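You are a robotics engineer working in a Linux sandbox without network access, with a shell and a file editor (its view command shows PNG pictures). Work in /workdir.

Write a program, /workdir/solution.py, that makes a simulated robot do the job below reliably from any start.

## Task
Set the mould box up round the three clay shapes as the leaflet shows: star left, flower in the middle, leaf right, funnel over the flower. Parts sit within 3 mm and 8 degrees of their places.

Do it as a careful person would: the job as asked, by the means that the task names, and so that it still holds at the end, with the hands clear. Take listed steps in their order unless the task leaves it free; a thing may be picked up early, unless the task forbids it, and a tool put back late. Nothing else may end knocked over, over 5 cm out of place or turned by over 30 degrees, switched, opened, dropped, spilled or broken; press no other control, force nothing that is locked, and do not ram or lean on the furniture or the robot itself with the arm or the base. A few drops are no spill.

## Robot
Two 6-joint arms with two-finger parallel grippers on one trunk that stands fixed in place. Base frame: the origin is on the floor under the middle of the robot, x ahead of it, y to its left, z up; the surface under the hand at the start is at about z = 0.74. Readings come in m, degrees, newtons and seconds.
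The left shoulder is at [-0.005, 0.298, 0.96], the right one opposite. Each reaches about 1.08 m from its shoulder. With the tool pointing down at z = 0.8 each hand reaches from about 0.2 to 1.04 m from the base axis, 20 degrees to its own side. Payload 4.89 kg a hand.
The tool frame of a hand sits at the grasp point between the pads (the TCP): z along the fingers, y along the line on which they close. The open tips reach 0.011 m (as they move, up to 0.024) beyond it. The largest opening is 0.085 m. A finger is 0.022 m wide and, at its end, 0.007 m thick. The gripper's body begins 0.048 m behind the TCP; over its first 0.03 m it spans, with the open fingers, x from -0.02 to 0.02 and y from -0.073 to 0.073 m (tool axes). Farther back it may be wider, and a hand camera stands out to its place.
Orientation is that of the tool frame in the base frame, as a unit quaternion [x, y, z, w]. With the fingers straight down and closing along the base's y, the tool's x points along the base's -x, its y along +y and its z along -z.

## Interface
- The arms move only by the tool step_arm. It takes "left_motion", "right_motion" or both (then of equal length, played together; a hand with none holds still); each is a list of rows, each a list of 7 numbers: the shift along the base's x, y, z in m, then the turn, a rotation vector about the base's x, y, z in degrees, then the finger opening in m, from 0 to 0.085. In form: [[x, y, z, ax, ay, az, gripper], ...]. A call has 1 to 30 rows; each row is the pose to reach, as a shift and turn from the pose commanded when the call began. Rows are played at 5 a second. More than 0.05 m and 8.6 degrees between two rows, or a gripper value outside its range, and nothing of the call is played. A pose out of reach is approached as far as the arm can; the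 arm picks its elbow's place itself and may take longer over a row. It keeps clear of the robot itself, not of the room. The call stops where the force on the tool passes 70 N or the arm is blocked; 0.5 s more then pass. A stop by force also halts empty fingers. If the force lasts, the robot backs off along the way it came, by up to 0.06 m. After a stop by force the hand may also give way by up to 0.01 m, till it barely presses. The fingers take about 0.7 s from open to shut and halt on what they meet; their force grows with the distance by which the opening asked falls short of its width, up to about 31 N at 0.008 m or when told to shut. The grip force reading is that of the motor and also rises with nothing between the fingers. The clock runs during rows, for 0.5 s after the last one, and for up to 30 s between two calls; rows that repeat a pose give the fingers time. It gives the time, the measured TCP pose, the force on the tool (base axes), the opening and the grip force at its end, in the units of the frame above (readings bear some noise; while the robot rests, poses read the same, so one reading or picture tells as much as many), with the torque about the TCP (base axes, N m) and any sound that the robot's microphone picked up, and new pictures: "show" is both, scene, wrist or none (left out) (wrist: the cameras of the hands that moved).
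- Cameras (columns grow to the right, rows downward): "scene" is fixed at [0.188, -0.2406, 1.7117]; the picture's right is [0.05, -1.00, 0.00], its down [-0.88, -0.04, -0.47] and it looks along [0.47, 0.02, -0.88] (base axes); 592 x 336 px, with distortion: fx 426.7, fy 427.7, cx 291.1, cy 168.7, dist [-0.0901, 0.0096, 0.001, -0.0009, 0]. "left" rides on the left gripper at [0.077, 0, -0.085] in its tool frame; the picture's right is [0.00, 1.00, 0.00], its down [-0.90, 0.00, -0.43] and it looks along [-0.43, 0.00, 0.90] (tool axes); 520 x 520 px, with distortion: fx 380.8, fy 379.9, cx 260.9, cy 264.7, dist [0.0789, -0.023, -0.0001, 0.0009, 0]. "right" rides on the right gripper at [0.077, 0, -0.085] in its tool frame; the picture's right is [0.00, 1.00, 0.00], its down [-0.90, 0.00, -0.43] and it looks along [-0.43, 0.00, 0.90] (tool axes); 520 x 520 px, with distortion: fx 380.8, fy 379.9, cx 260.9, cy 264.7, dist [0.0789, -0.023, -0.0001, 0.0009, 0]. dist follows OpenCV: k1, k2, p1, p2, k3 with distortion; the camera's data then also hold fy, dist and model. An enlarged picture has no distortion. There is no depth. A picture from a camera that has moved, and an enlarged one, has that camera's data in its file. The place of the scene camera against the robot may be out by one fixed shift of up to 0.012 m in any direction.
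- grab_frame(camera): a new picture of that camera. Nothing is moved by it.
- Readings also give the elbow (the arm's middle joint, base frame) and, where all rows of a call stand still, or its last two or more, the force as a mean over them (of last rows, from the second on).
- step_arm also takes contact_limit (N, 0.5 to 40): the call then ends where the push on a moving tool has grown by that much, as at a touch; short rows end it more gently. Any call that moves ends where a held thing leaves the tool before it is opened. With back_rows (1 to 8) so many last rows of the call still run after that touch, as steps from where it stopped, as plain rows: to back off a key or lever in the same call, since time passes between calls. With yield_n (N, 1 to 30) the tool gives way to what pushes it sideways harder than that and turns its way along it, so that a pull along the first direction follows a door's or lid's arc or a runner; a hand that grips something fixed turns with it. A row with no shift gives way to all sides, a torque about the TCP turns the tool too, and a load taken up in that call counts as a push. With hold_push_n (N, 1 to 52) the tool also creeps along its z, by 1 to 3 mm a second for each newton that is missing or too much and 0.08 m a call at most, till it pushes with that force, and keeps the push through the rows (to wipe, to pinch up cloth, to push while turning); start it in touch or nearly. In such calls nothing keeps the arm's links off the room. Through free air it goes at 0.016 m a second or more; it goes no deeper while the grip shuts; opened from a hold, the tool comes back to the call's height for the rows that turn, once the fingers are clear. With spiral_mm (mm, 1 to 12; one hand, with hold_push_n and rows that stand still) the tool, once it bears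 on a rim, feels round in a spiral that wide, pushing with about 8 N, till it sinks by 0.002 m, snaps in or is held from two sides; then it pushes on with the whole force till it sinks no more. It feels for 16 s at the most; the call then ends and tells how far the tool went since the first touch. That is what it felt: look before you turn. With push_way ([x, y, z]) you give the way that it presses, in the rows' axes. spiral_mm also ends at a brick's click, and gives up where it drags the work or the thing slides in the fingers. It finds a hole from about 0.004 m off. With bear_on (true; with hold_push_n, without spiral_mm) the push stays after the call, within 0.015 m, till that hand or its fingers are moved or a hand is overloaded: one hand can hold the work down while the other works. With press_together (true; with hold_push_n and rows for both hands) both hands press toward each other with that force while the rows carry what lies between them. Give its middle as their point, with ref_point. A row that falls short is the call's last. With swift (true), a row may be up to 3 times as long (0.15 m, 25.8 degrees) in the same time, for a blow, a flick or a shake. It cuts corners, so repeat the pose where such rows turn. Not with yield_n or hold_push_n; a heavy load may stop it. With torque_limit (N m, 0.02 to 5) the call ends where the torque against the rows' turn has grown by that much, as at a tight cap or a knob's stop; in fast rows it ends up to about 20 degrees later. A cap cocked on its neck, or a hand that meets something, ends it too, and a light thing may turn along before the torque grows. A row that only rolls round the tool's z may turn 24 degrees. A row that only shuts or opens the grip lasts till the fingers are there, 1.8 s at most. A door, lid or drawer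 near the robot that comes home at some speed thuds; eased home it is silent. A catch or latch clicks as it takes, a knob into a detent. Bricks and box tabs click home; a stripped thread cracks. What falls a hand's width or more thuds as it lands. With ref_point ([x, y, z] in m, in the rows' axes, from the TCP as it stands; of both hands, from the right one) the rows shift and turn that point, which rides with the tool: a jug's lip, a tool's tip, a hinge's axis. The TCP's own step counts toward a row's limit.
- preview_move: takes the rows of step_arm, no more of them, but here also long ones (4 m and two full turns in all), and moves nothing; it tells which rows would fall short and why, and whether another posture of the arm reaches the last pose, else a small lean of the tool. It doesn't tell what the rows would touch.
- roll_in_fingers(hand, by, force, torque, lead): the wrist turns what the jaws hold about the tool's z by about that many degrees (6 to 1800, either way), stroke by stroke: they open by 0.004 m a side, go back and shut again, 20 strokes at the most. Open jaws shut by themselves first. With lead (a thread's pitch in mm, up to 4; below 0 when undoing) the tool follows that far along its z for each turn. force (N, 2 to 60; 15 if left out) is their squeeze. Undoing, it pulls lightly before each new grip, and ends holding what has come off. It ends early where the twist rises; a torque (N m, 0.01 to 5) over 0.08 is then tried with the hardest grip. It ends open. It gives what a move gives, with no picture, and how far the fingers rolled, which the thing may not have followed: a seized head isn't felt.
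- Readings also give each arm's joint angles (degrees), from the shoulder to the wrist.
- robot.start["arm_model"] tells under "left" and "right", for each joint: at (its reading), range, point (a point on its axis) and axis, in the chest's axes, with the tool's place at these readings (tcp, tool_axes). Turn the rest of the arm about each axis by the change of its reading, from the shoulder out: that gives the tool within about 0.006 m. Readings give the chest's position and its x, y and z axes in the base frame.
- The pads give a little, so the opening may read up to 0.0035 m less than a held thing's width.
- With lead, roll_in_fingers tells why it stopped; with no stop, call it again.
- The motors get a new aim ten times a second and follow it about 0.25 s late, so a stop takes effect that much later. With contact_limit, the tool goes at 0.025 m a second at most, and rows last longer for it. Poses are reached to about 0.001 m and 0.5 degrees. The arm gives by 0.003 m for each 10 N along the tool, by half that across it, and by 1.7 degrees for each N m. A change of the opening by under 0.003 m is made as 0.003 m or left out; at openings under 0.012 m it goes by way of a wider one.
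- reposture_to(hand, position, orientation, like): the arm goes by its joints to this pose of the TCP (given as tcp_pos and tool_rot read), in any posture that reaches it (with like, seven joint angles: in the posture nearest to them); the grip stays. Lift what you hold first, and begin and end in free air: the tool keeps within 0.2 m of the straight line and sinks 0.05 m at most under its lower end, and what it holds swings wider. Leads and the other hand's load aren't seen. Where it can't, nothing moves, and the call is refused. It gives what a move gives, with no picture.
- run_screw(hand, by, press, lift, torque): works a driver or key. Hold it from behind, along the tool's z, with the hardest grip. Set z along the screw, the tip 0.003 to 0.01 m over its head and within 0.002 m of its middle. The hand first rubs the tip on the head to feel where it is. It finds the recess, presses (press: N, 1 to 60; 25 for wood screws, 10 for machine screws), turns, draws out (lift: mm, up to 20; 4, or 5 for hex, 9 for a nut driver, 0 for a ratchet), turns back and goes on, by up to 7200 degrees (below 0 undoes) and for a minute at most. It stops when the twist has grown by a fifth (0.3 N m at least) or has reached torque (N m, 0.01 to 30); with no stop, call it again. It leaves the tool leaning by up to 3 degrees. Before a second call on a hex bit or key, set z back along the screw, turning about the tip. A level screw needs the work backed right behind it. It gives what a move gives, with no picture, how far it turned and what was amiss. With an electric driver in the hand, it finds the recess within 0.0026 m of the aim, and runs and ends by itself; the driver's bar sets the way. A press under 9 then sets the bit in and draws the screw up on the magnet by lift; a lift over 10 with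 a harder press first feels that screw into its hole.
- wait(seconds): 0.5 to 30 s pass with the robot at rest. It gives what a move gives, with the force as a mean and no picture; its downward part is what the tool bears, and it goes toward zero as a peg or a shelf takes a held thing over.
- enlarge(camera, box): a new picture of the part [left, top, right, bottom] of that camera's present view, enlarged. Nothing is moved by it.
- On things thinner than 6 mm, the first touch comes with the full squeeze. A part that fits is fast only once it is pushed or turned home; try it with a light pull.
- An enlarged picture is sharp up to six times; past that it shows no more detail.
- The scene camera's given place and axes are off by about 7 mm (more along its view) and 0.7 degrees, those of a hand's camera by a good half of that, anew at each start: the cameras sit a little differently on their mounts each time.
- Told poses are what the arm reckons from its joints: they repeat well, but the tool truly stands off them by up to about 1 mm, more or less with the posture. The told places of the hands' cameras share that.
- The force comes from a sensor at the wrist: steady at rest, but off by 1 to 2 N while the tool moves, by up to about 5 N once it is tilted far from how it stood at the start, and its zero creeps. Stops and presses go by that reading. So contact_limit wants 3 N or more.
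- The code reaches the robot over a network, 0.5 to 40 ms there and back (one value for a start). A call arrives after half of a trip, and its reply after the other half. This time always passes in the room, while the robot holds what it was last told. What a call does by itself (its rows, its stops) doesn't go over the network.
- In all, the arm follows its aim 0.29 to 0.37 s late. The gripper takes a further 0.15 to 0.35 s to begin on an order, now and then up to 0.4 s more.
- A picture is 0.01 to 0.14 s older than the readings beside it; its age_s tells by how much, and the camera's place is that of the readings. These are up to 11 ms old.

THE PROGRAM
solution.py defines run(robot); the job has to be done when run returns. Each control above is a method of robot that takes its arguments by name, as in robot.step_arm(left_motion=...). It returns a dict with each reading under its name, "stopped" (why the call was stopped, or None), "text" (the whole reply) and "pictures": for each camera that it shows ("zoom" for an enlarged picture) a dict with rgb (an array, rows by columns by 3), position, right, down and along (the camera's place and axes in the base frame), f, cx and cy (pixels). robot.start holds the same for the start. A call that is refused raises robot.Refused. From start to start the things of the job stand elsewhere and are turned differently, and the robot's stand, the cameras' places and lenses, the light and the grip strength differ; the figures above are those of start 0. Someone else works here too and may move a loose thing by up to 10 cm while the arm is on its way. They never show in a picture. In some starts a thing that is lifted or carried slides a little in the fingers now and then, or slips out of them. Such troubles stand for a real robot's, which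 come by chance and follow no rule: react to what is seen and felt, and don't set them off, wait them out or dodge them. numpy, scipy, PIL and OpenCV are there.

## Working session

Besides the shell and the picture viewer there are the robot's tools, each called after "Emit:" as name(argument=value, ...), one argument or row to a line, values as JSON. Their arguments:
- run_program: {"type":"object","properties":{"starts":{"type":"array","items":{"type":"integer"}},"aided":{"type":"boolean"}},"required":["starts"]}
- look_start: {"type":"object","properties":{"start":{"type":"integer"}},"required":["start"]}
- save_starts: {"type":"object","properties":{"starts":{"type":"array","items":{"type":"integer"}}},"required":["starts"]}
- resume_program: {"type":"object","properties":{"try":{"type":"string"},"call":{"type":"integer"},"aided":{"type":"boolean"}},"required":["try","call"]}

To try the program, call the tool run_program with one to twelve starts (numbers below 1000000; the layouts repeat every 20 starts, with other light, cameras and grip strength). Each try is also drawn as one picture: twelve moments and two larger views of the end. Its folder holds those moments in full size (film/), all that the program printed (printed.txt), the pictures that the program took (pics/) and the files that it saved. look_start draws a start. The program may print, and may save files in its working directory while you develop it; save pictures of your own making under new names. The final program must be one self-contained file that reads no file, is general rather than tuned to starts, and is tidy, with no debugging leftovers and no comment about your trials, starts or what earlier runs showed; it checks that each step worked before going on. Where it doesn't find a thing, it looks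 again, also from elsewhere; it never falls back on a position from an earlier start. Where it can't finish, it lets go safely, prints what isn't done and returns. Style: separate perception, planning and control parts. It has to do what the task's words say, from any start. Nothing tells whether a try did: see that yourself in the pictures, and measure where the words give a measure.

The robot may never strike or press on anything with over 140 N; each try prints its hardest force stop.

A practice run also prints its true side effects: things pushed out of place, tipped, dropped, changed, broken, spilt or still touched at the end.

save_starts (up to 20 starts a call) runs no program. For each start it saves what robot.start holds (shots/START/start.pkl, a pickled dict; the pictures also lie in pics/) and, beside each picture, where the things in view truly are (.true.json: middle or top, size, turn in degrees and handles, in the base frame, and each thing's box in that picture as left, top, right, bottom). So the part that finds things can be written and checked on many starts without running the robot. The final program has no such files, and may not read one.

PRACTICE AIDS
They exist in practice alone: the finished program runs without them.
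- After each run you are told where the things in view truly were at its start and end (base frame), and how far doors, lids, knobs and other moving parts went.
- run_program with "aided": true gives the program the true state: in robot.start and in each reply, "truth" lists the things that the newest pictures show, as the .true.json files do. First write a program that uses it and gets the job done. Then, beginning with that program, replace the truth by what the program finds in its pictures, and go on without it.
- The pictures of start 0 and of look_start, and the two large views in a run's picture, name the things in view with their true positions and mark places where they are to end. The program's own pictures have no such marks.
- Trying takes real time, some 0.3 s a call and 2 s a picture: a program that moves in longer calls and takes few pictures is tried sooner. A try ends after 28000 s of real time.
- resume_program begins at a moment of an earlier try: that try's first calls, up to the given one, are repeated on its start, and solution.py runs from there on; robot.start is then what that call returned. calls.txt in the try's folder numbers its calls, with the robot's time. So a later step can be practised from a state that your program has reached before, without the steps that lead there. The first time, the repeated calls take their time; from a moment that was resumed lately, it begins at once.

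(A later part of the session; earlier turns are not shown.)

```bash
cd /workdir && ls src dev runs && wc -l src/*.py && cat src/00_head.py src/01_geometry.py src/02_kit.py
```

```text
dev:
a.png
b.png
brief.py
build.sh
c1.py
c2.py
c3.py
d0.py
d1.py
d2.py
d3.py
debug.py
dim_bridge.pkl
dim_clip.pkl
dim_flower.pkl
dim_leaf.pkl
dim_star.pkl
dim_stud.pkl
e1.py
e2.py
e3.py
e4.py
ed.py
env.py
f1.py
k1.py
leaf.png
lib0.py
m1.py
m2.py
m3.py
m4.py
m_left.png
m_right.png
m_scene0.png
m_scene1.png
meas.py
mont.py
mountL.npy
mountR.npy
mounts.pkl
o1.txt
o2.txt
p1.py
p2.py
parts.pkl
poses.pkl
rec.py
s1.py
s2.py
s3.py
s4.py
sheet.py
shots
surveyonly.py
t1.py
t2.py
tab.py
tab2.py
tab3.py
v1.py
v2.py

runs:
002_start1
003_start0
004_start0
005_start0
006_start0
007_start1
007_start4
008_start0
008_start10
008_start11
008_start12
008_start13
008_start15
008_start16
008_start19
008_start2
008_start3
008_start6
008_start9
009_start5
010_start0
010_start1
010_start10
010_start11
010_start12
010_start2
010_start3
010_start4
010_start6
010_start7
010_start8
010_start9
011_start10
011_start5
011_start8
012_start0
012_start1
012_start11
012_start12
012_start13
012_start15
012_start16
012_start2
012_start3
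012_start4
012_start6
012_start9

src:
00_head.py
01_geometry.py
02_kit.py
03_robot_model.py
04_pictures.py
05_fitting.py
06_search.py
07_colours.py
08_scene.py
09_paths.py
10_grips.py
11_hand.py
12_looking.py
13_assembly.py
    16 src/00_head.py
   169 src/01_geometry.py
   173 src/02_kit.py
    96 src/03_robot_model.py
    80 src/04_pictures.py
   147 src/05_fitting.py
   134 src/06_search.py
   145 src/07_colours.py
   205 src/08_scene.py
   120 src/09_paths.py
   243 src/10_grips.py
   106 src/11_hand.py
   149 src/12_looking.py
   241 src/13_assembly.py
  2024 total
"""Sets the mould box up round the three clay shapes, in the order of the leaflet.

Perception finds the parts by colour and measures them by matching the edges of their models to
hand-camera pictures. Planning picks grips that are clear of everything both where a part lies
and where it goes, and passes a part from hand to hand where it has to be turned over. Control
moves the arms and lowers each part into its place by touch.
"""
import collections
import functools
import itertools
from dataclasses import dataclass, field

import cv2
import numpy as np
from scipy.sparse import csr_matrix
from scipy.spatial.transform import Rotation
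# =============================================================================================
# Geometry: rigid motions and solids made of convex pieces
# =============================================================================================

MM = 0.001
UP = np.array([0.0, 0.0, 1.0])


def rigid(rotation=None, shift=(0, 0, 0)):
    pose = np.eye(4)
    if rotation is not None:
        pose[:3, :3] = rotation
    pose[:3, 3] = shift
    return pose


def spin(axis, degrees):
    """Rotation matrix about an axis, given as 'x', 'y', 'z' or a unit vector."""
    axis = np.eye(3)["xyz".index(axis)] if isinstance(axis, str) else np.asarray(axis, float)
    return cv2.Rodrigues(axis * np.radians(degrees))[0]


def flat_pose(x, y, z, yaw=0.0):
    return rigid(spin("z", yaw), (x, y, z))


def inverse(pose):
    return rigid(pose[:3, :3].T, -pose[:3, :3].T @ pose[:3, 3])


def apply(pose, points):
    return np.asarray(points) @ pose[:3, :3].T + pose[:3, 3]


def shifted(pose, shift):
    return rigid(pose[:3, :3], pose[:3, 3] + shift)


def nudged(pose, twist):
    """The pose moved by twist[:3] and turned about its own origin by twist[3:] (radians)."""
    return rigid(cv2.Rodrigues(np.asarray(twist[3:], float))[0] @ pose[:3, :3], pose[:3, 3] + twist[:3])


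def turn_between(first, second):
    """Rotation vector (degrees) that takes the first pose's axes to the second's."""
    return Rotation.from_matrix(second[:3, :3] @ first[:3, :3].T).as_rotvec(degrees=True)


def angle_between(first, second):
    cosine = (np.sum(first[:3, :3] * second[:3, :3]) - 1) / 2
    return float(np.degrees(np.arccos(np.clip(cosine, -1, 1))))


def distance(first, second):
    return float(np.linalg.norm(first[:3, 3] - second[:3, 3]))


def tilt_of(pose):
    return float(np.degrees(np.arccos(np.clip(pose[2, 2], -1, 1))))


def yaw_of(pose):
    return float(np.degrees(np.arctan2(pose[1, 0], pose[0, 0])))


def unit(vectors):
    vectors = np.asarray(vectors, float)
    return vectors / np.maximum(np.linalg.norm(vectors, axis=-1, keepdims=True), 1e-12)


def between(first, second, share):
    """The pose that share of the way along the straight path between two poses."""
    twist = np.r_[second[:3, 3] - first[:3, 3], np.radians(turn_between(first, second))]
    return nudged(first, twist * share)


def circle(radius, centre=(0, 0), corners=24):
    angle = 2 * np.pi * np.arange(corners) / corners
    return np.asarray(centre) + radius * np.stack([np.cos(angle), np.sin(angle)], 1)


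def rectangle(x0, x1, y0, y1):
    return np.array([[x0, y0], [x1, y0], [x1, y1], [x0, y1]], float)


def loft(*levels):
    """A convex piece through anticlockwise outlines, each given as (outline, height) in mm."""
    return np.array([np.c_[outline, np.full(len(outline), z)] for outline, z in levels]) * MM


def block(x0, x1, y0, y1, z0, z1):
    return loft((rectangle(x0, x1, y0, y1), z0), (rectangle(x0, x1, y0, y1), z1))


def turned(*profile, centre=(0, 0), corners=24):
    """A convex body of revolution through (radius, height) pairs in mm."""
    return loft(*[(circle(radius, centre, corners), z) for radius, z in profile])


def faces_and_edges(rings):
    """Face planes (normal, offset) and edges (start, end, normal, normal) of a lofted piece."""
    ahead = np.roll(rings, -1, axis=1)
    sides = unit(np.cross(ahead[:-1] - rings[:-1], rings[1:] - rings[:-1]))
    caps = np.broadcast_to(UP, rings[:1].shape)
    bands = np.concatenate([-caps, sides, caps])
    planes = np.vstack([np.c_[sides.reshape(-1, 3), np.sum(sides * rings[:-1], -1).ravel()],
                        np.r_[-UP, -rings[0, 0, 2]], np.r_[UP, rings[-1, 0, 2]]])
    level = np.stack([rings, ahead, bands[:-1], bands[1:]], 2).reshape(-1, 4, 3)
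    rising = np.stack([rings[:-1], rings[1:], np.roll(sides, 1, axis=1), sides], 2).reshape(-1, 4, 3)
    return planes, np.concatenate([level, rising])


class Solid:
    """A union of convex pieces, with points along its edges for matching against pictures."""

    def __init__(self, pieces, spacing=1.5 * MM, drawn=()):
        self.pieces = [piece.reshape(-1, 3) for piece in pieces]
        self.corners = np.vstack(self.pieces)
        self.centre = (self.corners.min(0) + self.corners.max(0)) / 2
        self.radius = float(np.linalg.norm(self.corners - self.centre, axis=1).max())
        planes, edges = zip(*map(faces_and_edges, pieces))
        self.starts = np.cumsum([0] + [len(p) for p in planes[:-1]])
        self.planes = np.vstack(planes)
        self.points, self.tangents, self.left, self.right = self._edge_points(np.concatenate(edges), spacing, drawn)
        self.sharp = np.sum(self.left * self.right, 1) < np.cos(np.radians(40))

    def _edge_points(self, edges, spacing, drawn):
        """Samples the edges that lie on the outside, and outlines drawn on upward faces."""
        def sample(edges):
            counts = np.maximum(1, np.round(np.linalg.norm(edges[:, 1] - edges[:, 0], axis=1) / spacing)).astype(int)
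            share = np.concatenate([(np.arange(n) + 0.5) / n for n in counts])[:, None]
            start, end, left, right = np.repeat(edges, counts, 0).transpose(1, 0, 2)
            return start + share * (end - start), unit(end - start), left, right

        points, tangents, left, right = sample(edges)
        outside = np.ones(len(points), bool)
        for face, other in ((left, right), (right, left)):
            along_face = -unit(other - face * np.sum(face * other, 1, keepdims=True))
            outside &= self.depth(points + 0.05 * MM * (face + along_face)) > 0
        found = [values[outside] for values in (points, tangents, left, right)]
        for outline in drawn:
            ring = loft(outline)[0]
            up = np.broadcast_to(UP, ring.shape)
            extra = sample(np.stack([ring, np.roll(ring, -1, 0), up, -up], 1))
            found = [np.vstack(pair) for pair in zip(found, extra)]
        return found

    def depth(self, points):
        """Distance of points from the surface (at most the true one), negative inside."""
        heights = points @ self.planes[:, :3].T - self.planes[:, 3]
        return np.maximum.reduceat(heights, self.starts, axis=-1).min(-1)

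    def hides(self, points, eye, margin=-0.2 * MM):
        """Which points the solid, grown by margin, hides from the eye (all in its own frame)."""
        heights = points @ self.planes[:, :3].T - self.planes[:, 3] - margin
        slopes = (eye - points) @ self.planes[:, :3].T
        slopes[np.abs(slopes) < 1e-9] = 1e-9
        crossing = -heights / slopes
        enter = np.maximum.reduceat(np.where(slopes < 0, crossing, 0.0), self.starts, axis=1)
        leave = np.minimum.reduceat(np.where(slopes > 0, crossing, 1.0), self.starts, axis=1)
        return (np.maximum(enter, 0) < np.minimum(leave, 1)).any(1)

    def visible_edges(self, eye):
        """Indices of the edge points seen from the eye, and which of them lie on a contour."""
        rays = eye - self.points
        left, right = np.sum(rays * self.left, 1) > 0, np.sum(rays * self.right, 1) > 0
        index = np.flatnonzero((left != right) | (left & self.sharp))
        index = index[~self.hides(self.points[index], eye)]
        return index, (left != right)[index]
# =============================================================================================
# Models of the kit. Sizes are in mm. The base's frame lies in the middle of its top, with x
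# from the FRONT label to the back and y to the left; every part's z is up once it is in place.
# =============================================================================================

HALF_TURNS = (0, 180)
SOCKET_Y = {"star": 42, "flower": 0, "leaf": -42}
HOLES = ((-26, -21), (26, 21))
WALL_X, WALL_Y, GROOVE_DEPTH, WALL_HEIGHT = 40.5, 68, 12, 52
BASE_HEIGHT, BOARD_HEIGHT = 22 * MM, 12 * MM


class Site:
    """A place to grip a part: the jaws close along the axis and must cover some of each patch."""

    def __init__(self, axis, width, patches, cost=0.0):
        self.axis, self.width, self.cost = np.asarray(axis, float), width * MM, cost
        self.patches = [np.asarray(patch, float) * MM for patch in patches]


@dataclass(eq=False)
class Kind:
    """A sort of part: its looks, the ways to grip it, and where it goes on the base."""
    name: str
    colour: str
    solid: Solid
    turns: tuple                # turns about z (degrees) that leave it the same
    sites: list
    places: list                # poses in the base's frame
    entry: float                # how far it sinks from meeting its seat to sitting in it
    look_alikes: tuple = ()     # turns about z that change nothing but the way its peg lies


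def place(x, y, z=0.0, yaw=0.0):
    return flat_pose(x * MM, y * MM, z * MM, yaw)


def patch(xs, ys, zs):
    """Points 1 mm apart over a line or a face, given by a value or a (low, high) pair per axis."""
    spans = [np.arange(span[0] + 0.5, span[1]) if np.ndim(span) else [span] for span in (xs, ys, zs)]
    return np.array(list(itertools.product(*spans)), float)


def rim_site(heading, width, ridges, heights, cost=0.0):
    """A level grip on upright ridges that lie the given distances beside the part's axis."""
    frame = spin("z", heading)
    return Site(frame[:, 0], width, [patch(0, ridge, heights) @ frame.T for ridge in ridges], cost)


PEG = loft((rectangle(-4.9, 4.9, -1.9, 1.9), -10.5), (rectangle(-6, 6, -3, 3), -9), (rectangle(-6, 6, -3, 3), 0.5))
PEG_SOLID = Solid([PEG], 1 * MM)


def face_site(heading, radii, sides):
    """A grip on a shape's top and bottom, out at its rim."""
    frame = spin("z", heading)
    return Site(UP, 12.5, [patch(radii, side, 6.25) @ frame.T for side in sides], 0.3)


def clay_shape(name, colour, outlines, ornament, sites, look_alikes):
    pieces = [loft((outline, 0.4), (outline, 12.1)) for outline in outlines] + [ornament, PEG]
    on_peg = [rim_site(90, 6, (-4, 4), (-9, 0)), rim_site(0, 12, (-2, 2), (-9, 0), 1.0)]
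    return Kind(name, colour, Solid(pieces, 1.2 * MM), HALF_TURNS, sites + on_peg, [place(0, SOCKET_Y[name])],
                10.5 * MM, look_alikes)


RIM = (1, 12)
BOSS = turned((6, 11.6), (5, 14.5), (2.5, 15.3))


def make_star():
    ray = np.array([[0, 0], [9.05, -5.22], [16.9, 0], [9.05, 5.22]])
    rays = [ray @ spin("z", 60 * k)[:2, :2].T for k in range(6)]
    sites = [rim_site(30 + 60 * k, 30.2, (-8.6, 8.6), RIM) for k in range(3)]
    sites += [rim_site(60 * k, 34.6, (0,), RIM, 2.5) for k in range(3)]
    sites += [face_site(60 * k, (10, 16), (0,)) for k in range(6)]
    return clay_shape("star", "pale", rays, BOSS, sites, (60, 120))


def make_flower():
    petals = [circle(5.8, 10.7 * spin("z", 30 + 60 * k)[:2, 0], 18) for k in range(6)]
    sites = [rim_site(60 * k, 30.2, (-5.4, 5.4), RIM) for k in range(3)]
    sites += [rim_site(30 + 60 * k, 33, (0,), RIM, 1.5) for k in range(3)]
    sites += [face_site(60 * k, (9, 15), (-5, 5)) for k in range(6)]
    return clay_shape("flower", "brown", petals + [circle(10, corners=6)], BOSS, sites, (60, 120))


def make_leaf():
    along = np.linspace(-21, 21, 15)[:-1]
    arc = np.c_[along, 11.7 - np.sqrt(24.05 ** 2 - along ** 2)]
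    rib = loft((circle(1, corners=12) * [12.2, 4.6], 11.6), (circle(1, corners=12) * [10.6, 2.2], 14.6))
    sites = [rim_site(90, 25, (0,), RIM), rim_site(0, 42, (0,), RIM, 2.0)]
    sites += [face_site(heading, (7, 12), (-3, 3)) for heading in (90, 270)]
    sites += [face_site(heading, (14, 20), (0,)) for heading in (0, 180)]
    return clay_shape("leaf", "pale", [np.vstack([arc, -arc])], rib, sites, ())


def make_stud():
    pieces = [turned((6.4, 0), (6.4, 10.1), (4.5, 14.1)), turned((1.2, -10), (2.6, -8), (2.6, 0), corners=16)]
    sites = [rim_site(heading, width, (0,), heights) for heading in range(0, 180, 15)
             for width, heights in ((12.8, (0, 10)), (5.2, (-8, 0)))]
    return Kind("stud", "pink", Solid(pieces, 0.8 * MM), tuple(range(0, 360, 15)), sites,
                [place(*hole) for hole in HOLES], 10 * MM)


def make_wall(name, length, places, entry):
    half = length / 2
    sheet = loft((rectangle(-half + 1, half - 1, -2, 2), 0), (rectangle(-half, half, -3, 3), 2),
                 (rectangle(-half, half, -3, 3), WALL_HEIGHT))
    sites = [Site((0, 1, 0), 6, [patch(x + side, 0, (WALL_HEIGHT - 16, WALL_HEIGHT)) for side in (-7, 7)], abs(x) / 15)
             for x in (0, -20, 20)]
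    sites += [Site(UP, WALL_HEIGHT, [patch(x + side, (-3, 3), WALL_HEIGHT / 2) for side in (-6, 6)], abs(x) / 30)
              for x in (0, -25, 25)]
    sites += [Site((0, 1, 0), 6, [patch(side, 0, (0, 16)) for side in (-7, 7)])]
    return Kind(name, "blue", Solid([sheet], 2 * MM), HALF_TURNS, sites, places, entry)


def make_clip():
    out, slot, end = 8.8, 3.5, 24.1
    pieces = [block(-out, end, -out, out, 12, 17.8), block(-out, out, -out, end, 12, 17.8),
              block(-out, end, -out, -slot, 0, 17.8), block(-out, -slot, -out, end, 0, 17.8),
              block(slot, end, slot, out, 0, 17.8), block(slot, out, slot, end, 0, 17.8)]
    z = WALL_HEIGHT - GROOVE_DEPTH - 12
    corners = ((-1, -1, 0), (1, 1, 180), (1, -1, 90), (-1, 1, 270))
    middle = (end - out) / 2
    sites = [Site((0, 1, 0), 2 * out, [patch(along, 0, (6, 18)) for along in (15, 22)]),
             Site((1, 0, 0), 2 * out, [patch(0, along, (6, 18)) for along in (15, 22)]),
             Site((1, 0, 0), end + out, [patch(middle, side, (9, 18)) for side in (-6, 6)], 0.5),
             Site((0, 1, 0), end + out, [patch(side, middle, (9, 18)) for side in (-6, 6)], 0.5),
             Site(UP, 18, [patch((12, 24), side, 9) for side in (-6, 6)]),
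             Site(UP, 18, [patch(side, (12, 24), 9) for side in (-6, 6)])]
    return Kind("clip", "orange", Solid(pieces), (0,), sites,
                [place(x * WALL_X, y * WALL_Y, z, yaw) for x, y, yaw in corners], 12 * MM)


def make_bridge():
    pieces = [block(-51, 51, -12, 12, 8, 14), block(-37, 37, -12, 12, 0, 14), block(44, 51, -12, 12, 0, 14),
              block(-51, -44, -12, 12, 0, 14), turned((9.4, 14), (23, 32), (23, 42), corners=36)]
    sites = [rim_site(heading, 46, (0,), (32, 42)) for heading in range(0, 180, 30)]
    sites += [Site((0, 1, 0), 24, [patch(x + side, 0, (0, 14)) for side in (-6, 6)], 1.5) for x in (-40, 0, 40)]
    return Kind("bridge", "pale", Solid(pieces, 2 * MM, drawn=[(circle(21.3, corners=36), 42)]), HALF_TURNS,
                sites, [place(0, 0, WALL_HEIGHT - GROOVE_DEPTH - 8)], 8 * MM)


def make_base():
    x, y = WALL_X + 3.35, WALL_Y + 3.35
    pieces = [block(-67, 67, -95, 95, -22, -GROOVE_DEPTH), block(6.65 - x, x - 6.65, 6.65 - y, y - 6.65, -22, 0),
              block(x, 67, -95, 95, -22, 0), block(-67, -x, -95, 95, -22, 0),
              block(-67, 67, y, 95, -22, 0), block(-67, 67, -95, -y, -22, 0)]
    drawn = [rectangle(-6.4, 6.4, at - 3.4, at + 3.4) for at in SOCKET_Y.values()]
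    drawn += [circle(2.8, hole, 12) for hole in HOLES] + [LABEL]
    return Solid(pieces, 2.5 * MM, drawn=[(outline, 0) for outline in drawn])


LABEL = rectangle(-62.2, -50, -30.2, 30.2)
LABEL_SOLID = Solid([loft((LABEL, -1), (LABEL, 0))], 10 * MM)
BASE = make_base()
STUD, STAR, FLOWER, LEAF, CLIP, BRIDGE = make_stud(), make_star(), make_flower(), make_leaf(), make_clip(), make_bridge()
LONG_WALL = make_wall("long wall", 142, [place(x, 0, -GROOVE_DEPTH, 90) for x in (WALL_X, -WALL_X)], GROOVE_DEPTH * MM)
SHORT_WALL = make_wall("short wall", 74, [place(0, y, -GROOVE_DEPTH) for y in (WALL_Y, -WALL_Y)], WALL_HEIGHT * MM)
SHAPES, WALLS = (STAR, FLOWER, LEAF), (LONG_WALL, SHORT_WALL)
LEAFLET_STEPS = ((STUD,), SHAPES, (LONG_WALL,), (SHORT_WALL,), (CLIP,), (BRIDGE,))
KINDS = [kind for step in LEAFLET_STEPS for kind in step]

# The kit's wooden board, in a frame in the middle of its top: the plate, the holders for the shapes
# and the studs and the rack for the walls. The room behind it, where the leaflet leans, is kept out of.
BOARD = Solid([block(-150, 150, -380, 380, -12, 0), block(-130, -80, -285, -115, 0, 12),
               block(-125, -95, -50, 50, 0, 12), block(-105, 100, 190, 250, 0, 14)], 4 * MM)
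SHAPE_SLOTS = [place(-105, y, 12) for y in (-140, -200, -260)]
RACK_SLOTS = [place(x, 220, 3, 90) for x in (-85, -30, 25, 80)]
TABLE = Solid([block(-600, 400, -900, 900, -60, -12)], 200 * MM)
BEHIND_BOARD = Solid([loft((rectangle(166, 500, -450, 450), -12), (rectangle(325, 500, -450, 450), 260))], 10 * MM)
UNKNOWN_PARTS = Solid([block(-300, 160, -450, 450, -12, 45), block(-110, 110, -110, 300, -12, 65)], 200 * MM)
```

```bash
cd /workdir && cat src/13_assembly.py
```

```text
# =============================================================================================
# Control: the assembly
# =============================================================================================

FEELING_OFFSETS = np.array([(0, 0), (0, 0), (1, 0), (-1, 0), (0, 1), (0, -1), (2, 0), (-2, 0)]) * 0.8 * MM
ENGAGED = 4.5 * MM
MOST_TROUBLES = 14


class Assembler(Crew):
    def assemble(self):
        """Works through the leaflet, taking stock anew after every trouble."""
        self.find_kit()
        doubtful, troubles = True, 0
        while True:
            try:
                if doubtful:
                    self.survey()
                doubtful = False
                step = self.open_step()
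                if not step:
                    return self.final_check()
                self.advance(step)
            except Trouble as trouble:
                print("Trouble:", trouble)
                doubtful, troubles = True, troubles + 1
                if troubles > MOST_TROUBLES:
                    raise
                self.free_hands()

    def open_step(self):
        """The kinds that still have free seats in the first unfinished step of the leaflet."""
        steps = ([kind for kind in step if self.scene.free_seats(kind)] for step in LEAFLET_STEPS)
        return next(filter(None, steps), None)

    def advance(self, kinds):
        """Takes a close look at the next loose part of these kinds, or mounts it if it has had one.
        All shapes get their look first, since that which the others would hinder most goes first."""
        scene = self.scene
        parts = sorted((part for part in scene.parts if part.kind in kinds and part.seat is None),
                       key=lambda part: (part.tries, part.middle[0]))
        if not parts:
            raise Trouble("not found: " + ", ".join(kind.name for kind in kinds))
        parts = parts if kinds[0] in SHAPES else parts[:1]
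        for part in parts:
            if not part.measured:
                return self.measure(self.nearer_hand(part.middle), part)

        def hindrance(part):
            others = [(kind.solid, scene.base @ kind.places[0]) for kind in kinds if kind is not part.kind]
            transfer = TransferPlanner(scene, part, self.hands, others).with_one_hand(HANDOVER_COST + 8)
            return -(part.tries // 2), transfer.cost if transfer else np.inf, part.kind is LEAF

        return self.mount(max(parts, key=hindrance) if len(parts) > 1 else parts[0])

    def mount(self, part):
        part.tries, part.measured = part.tries + 1, False
        planner = TransferPlanner(self.scene, part, self.hands)
        transfer = planner.cheapest()
        if transfer is None:
            hand, grip = planner.any_pick()
            self.pick(hand, part, grip)
            raise Trouble(f"no grip brings the {part.kind.name} from there into its place")
        self.pick(transfer.picker, part, transfer.pick_grip)
        if transfer.meeting is not None:
            self.hand_over(part, transfer)
        self.insert(transfer.placer, part, transfer)
        self.confirm(transfer.placer, part, transfer)
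        print(f"The {part.kind.name} is in place.")

    def sight(self, hand, part, slack, hiders=()):
        """The part's fit in one enlarged picture from where the hand is."""
        picture = hand.look(part.middle, part.kind.solid.radius + 0.012)
        return fit_pose(part.kind.solid, part.pose, [picture], slack, self.scene.hiders(part) + list(hiders))

    def take(self, hand, part, grip, slack, hiders=()):
        """Comes to the part, makes sure of its pose, and shuts the fingers on it."""
        hand.open(grip.width + PICK_ROOM)
        self.travel(hand, backed_off(part.pose @ grip.tool, HOVER))
        fit = self.sight(hand, part, slack, hiders)
        shift, angle = pose_gap(part.kind, fit.pose, part.pose)
        if fit.support < (LEAST_SUPPORT - 0.1) * fit.in_sight or shift > 5 * MM or angle > 10:
            raise Trouble(f"the {part.kind.name} is no longer where it was")
        part.pose = fit.pose
        tool = part.pose @ grip.tool
        if hand.creep(backed_off(tool, 12 * MM), 4 * MM) or hand.creep(tool, 2 * MM):
            hand.move(backed_off(hand.aim, HOVER), stride=0.01)
            raise Trouble(f"the {hand.side} hand met something on its way to the {part.kind.name}")
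        hand.shut_on(part, grip)

    def pick(self, hand, part, grip):
        self.take(hand, part, grip, np.r_[[0.7 * MM] * 3, np.radians([0.7] * 3)])
        hand.move(shifted(hand.aim, 0.02 * UP), stride=5 * MM)

    def hand_over(self, part, transfer):
        giver, taker = transfer.picker, transfer.placer
        self.travel(giver, transfer.meeting @ inverse(giver.held))
        self.measure_load(giver)
        part.pose = giver.pose @ giver.held
        hiders = [(gripper_at(giver.opening), giver.pose)]
        taker.open(transfer.place_grip.width + PICK_ROOM)
        self.travel(taker, backed_off(part.pose @ transfer.place_grip.tool, 3 * HOVER))
        self.take(taker, part, transfer.place_grip, np.r_[[1.5 * MM] * 3, np.radians([3] * 3)], hiders)
        giver.open(giver.width + PICK_ROOM)
        giver.move(backed_off(giver.aim, 3 * HOVER), stride=0.012)

    def measure_load(self, hand):
        """Finds how the part lies between the fingers, also where it has slid."""
        part, solid = hand.load, hand.load.kind.solid
        part.pose = hand.pose @ hand.held
        picture = hand.look(part.middle, solid.radius + 0.006)
        hiders, axes = self.scene.hiders(part), hand.pose[:3, :3]
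        firm = np.r_[0.8 * MM, 0.4 * MM, 0.6 * MM, np.radians([0.6, 2.5, 2])]
        loose = np.r_[4 * MM, 0.4 * MM, 4 * MM, np.radians([1, 15, 8])]
        fit = fit_pose(solid, part.pose, [picture], firm, hiders, COARSE_TO_FINE[1:], axes=axes)
        slid = fit_pose(solid, part.pose, [picture], loose, hiders, np.r_[7 * MM, COARSE_TO_FINE], axes=axes)
        fit = slid if slid.support > fit.support + 0.08 else fit
        if fit.support < (LEAST_SUPPORT - 0.1) * fit.in_sight:
            raise Trouble(f"the {part.kind.name} does not lie in the fingers as it was taken")
        part.pose, hand.held = fit.pose, inverse(hand.pose) @ fit.pose

    def measure_seat(self, hand, target):
        """Looks at the base past the held part; returns the pose that the part has to come to."""
        part, scene = hand.load, self.scene
        part.pose = hand.pose @ hand.held
        pictures = [hand.look((scene.base @ target)[:3, 3], 0.1)]
        slack = np.r_[5 * MM, 5 * MM, 0.3 * MM, np.radians([0.03, 0.03, 3])]
        if not self.refit_base(pictures, slack, np.r_[6 * MM, COARSE_TO_FINE]):
            raise Trouble("the base is no longer where it was")
        goal = scene.base @ target
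        if part.kind in (SHORT_WALL, CLIP, BRIDGE):
            return shifted(goal, seat_shift(scene, goal, pictures))
        return goal

    def insert(self, hand, part, transfer):
        """Lowers the part into its seat by touch, feeling round it where it lands on the rim."""
        def tool_at(height, offset=np.zeros(3)):
            return shifted(goal, UP * height + offset) @ inverse(hand.held)

        entry = part.kind.entry
        goal = self.scene.base @ transfer.target
        self.travel(hand, tool_at(entry + HOVER))
        self.measure_load(hand)
        goal = self.measure_seat(hand, transfer.target)
        hand.move(tool_at(entry + 16 * MM))
        height = entry
        for ahead, aside in FEELING_OFFSETS:
            hand.creep(tool_at(height + 7 * MM), 3 * MM, 2 * TOUCH)
            self.measure_load(hand)
            goal = self.measure_seat(hand, transfer.target)
            facing_way = unit((hand.pose @ hand.camera.mount)[:3, 2] * (1, 1, 0))
            offset = ahead * facing_way + aside * np.cross(UP, facing_way)
            hand.creep(tool_at(height + 2.5 * MM, offset), 1.5 * MM)
            hand.creep(tool_at(0, offset), 1.2 * MM)
            height = min((hand.pose @ hand.held)[2, 3] - goal[2, 3], entry)
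            if height < min(entry, GROOVE_DEPTH * MM) - ENGAGED:
                break
            hand.move(shifted(hand.aim, 11 * MM * UP), stride=4 * MM)
        else:
            raise Trouble(f"the {part.kind.name} does not go into its place")
        hand.open(hand.width + RELEASE_ROOM)
        part.pose = goal
        hand.move(backed_off(hand.aim, HOVER), stride=8 * MM)

    def confirm(self, hand, part, transfer):
        """Checks that the part sits in its seat, from close by if the first look leaves doubt."""
        scene, kind = self.scene, part.kind
        slack = np.r_[3 * MM, 3 * MM, 0.3 * MM, np.radians([0.03, 0.03, 3])]
        self.refit_base([hand.look(part.middle, 0.1)], slack, COARSE_TO_FINE)
        part.pose = scene.base @ transfer.target
        fit = self.sight(hand, part, np.r_[0.7 * MM, 0.7 * MM, 4 * MM, np.radians([4, 4, 4])])
        if fit.support > LEAST_SUPPORT * fit.in_sight and scene.sits(kind, fit.pose, transfer.seat):
            scene.settle(part)
        else:
            self.measure(hand, part)
        if part.seat is None:
            shift, angle = scene.seat_error(kind, part.pose, transfer.seat)
            raise Trouble(f"the {kind.name} sits {shift / MM:.1f} mm and {angle:.0f} degrees off its place")

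    def final_check(self):
        """Looks at the finished mould from all round, to see that every part still sits."""
        middle, pictures = self.scene.base[:3, 3] + 0.03 * UP, []
        for turn, slant in ((0, 35), (80, 25), (-80, 25), (0, 8)):
            pictures += self.view(self.right, middle, 0.28, turn, (slant, slant + 10), 0.11)
        self.refit_base(pictures, LEVEL, COARSE_TO_FINE)
        recheck_parts(self.scene, pictures)
        if self.open_step():
            raise Trouble("out of place again: " + ", ".join(self.undone()))

    def put_down(self, hand):
        """Sets the held part down, upright if it can be, on the nearest free spot."""
        part, obstacles = hand.load, self.obstacles(hand)
        pose = hand.pose @ hand.held
        upright = nudged(pose, np.r_[0, 0, 0, unit(np.cross(pose[:3, 2], UP)) * np.radians(tilt_of(pose))])
        if tilt_of(upright @ inverse(hand.held)) > 180 - 45:
            pose = upright
        below = apply(pose, part.kind.solid.corners)[:, 2].min() - pose[2, 3]
        spots = [apply(self.scene.board, [x, y, -BOARD_HEIGHT]) for x in (-0.22, -0.28) for y in np.arange(-0.3, 0.31, 0.05)]
        for spot in sorted(spots, key=lambda spot: np.linalg.norm(spot - pose[:3, 3])):
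            tool = rigid(pose[:3, :3], spot - below * UP) @ inverse(hand.held)
            above = shifted(tool, 0.02 * UP)
            others = Obstacles(self.scene.part_solids(part))
            if others.gap(gripper_at(WIDEST), tool, 0.02) >= 0.02 and others.gap(part.kind.solid, tool @ hand.held, 0.03) >= 0.03:
                if obstacles.joints_for(hand.kinematics, above) is not None:
                    self.travel(hand, above)
                    hand.creep(shifted(tool, -8 * MM * UP), 1.5 * MM)
                    break
        part.pose = hand.pose @ hand.held
        hand.open(hand.width + PICK_ROOM)
        hand.move(backed_off(hand.aim, HOVER), stride=0.01)

    def free_hands(self):
        """Puts down whatever is still held, and takes both hands out of the way."""
        for hand in sorted(self.hands, key=lambda hand: bool(hand.load)):
            try:
                if hand.load and hand.width > hand.opening - 3.5 * MM:
                    self.put_down(hand)
            except Trouble as trouble:
                print("Trouble:", trouble)
            if hand.load:
                hand.open(hand.opening + PICK_ROOM)
            try:
                self.park(hand)
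            except Trouble as trouble:
                print("Trouble:", trouble)
                hand.play(hand.rows_through([shifted(hand.aim, 0.1 * UP)], 0.02))

    def undone(self):
        counts = {kind: len(self.scene.free_seats(kind) if self.scene else kind.places) for kind in KINDS}
        return [f"{count} x {kind.name}" for kind, count in counts.items() if count]


def run(robot):
    assembler = Assembler(robot)
    try:
        assembler.assemble()
    except (Trouble, robot.Refused) as trouble:
        print("Giving up:", trouble)
        assembler.free_hands()
    undone = assembler.undone()
    print("Not in place: " + ", ".join(undone) if undone else "The mould box is set up.")
```

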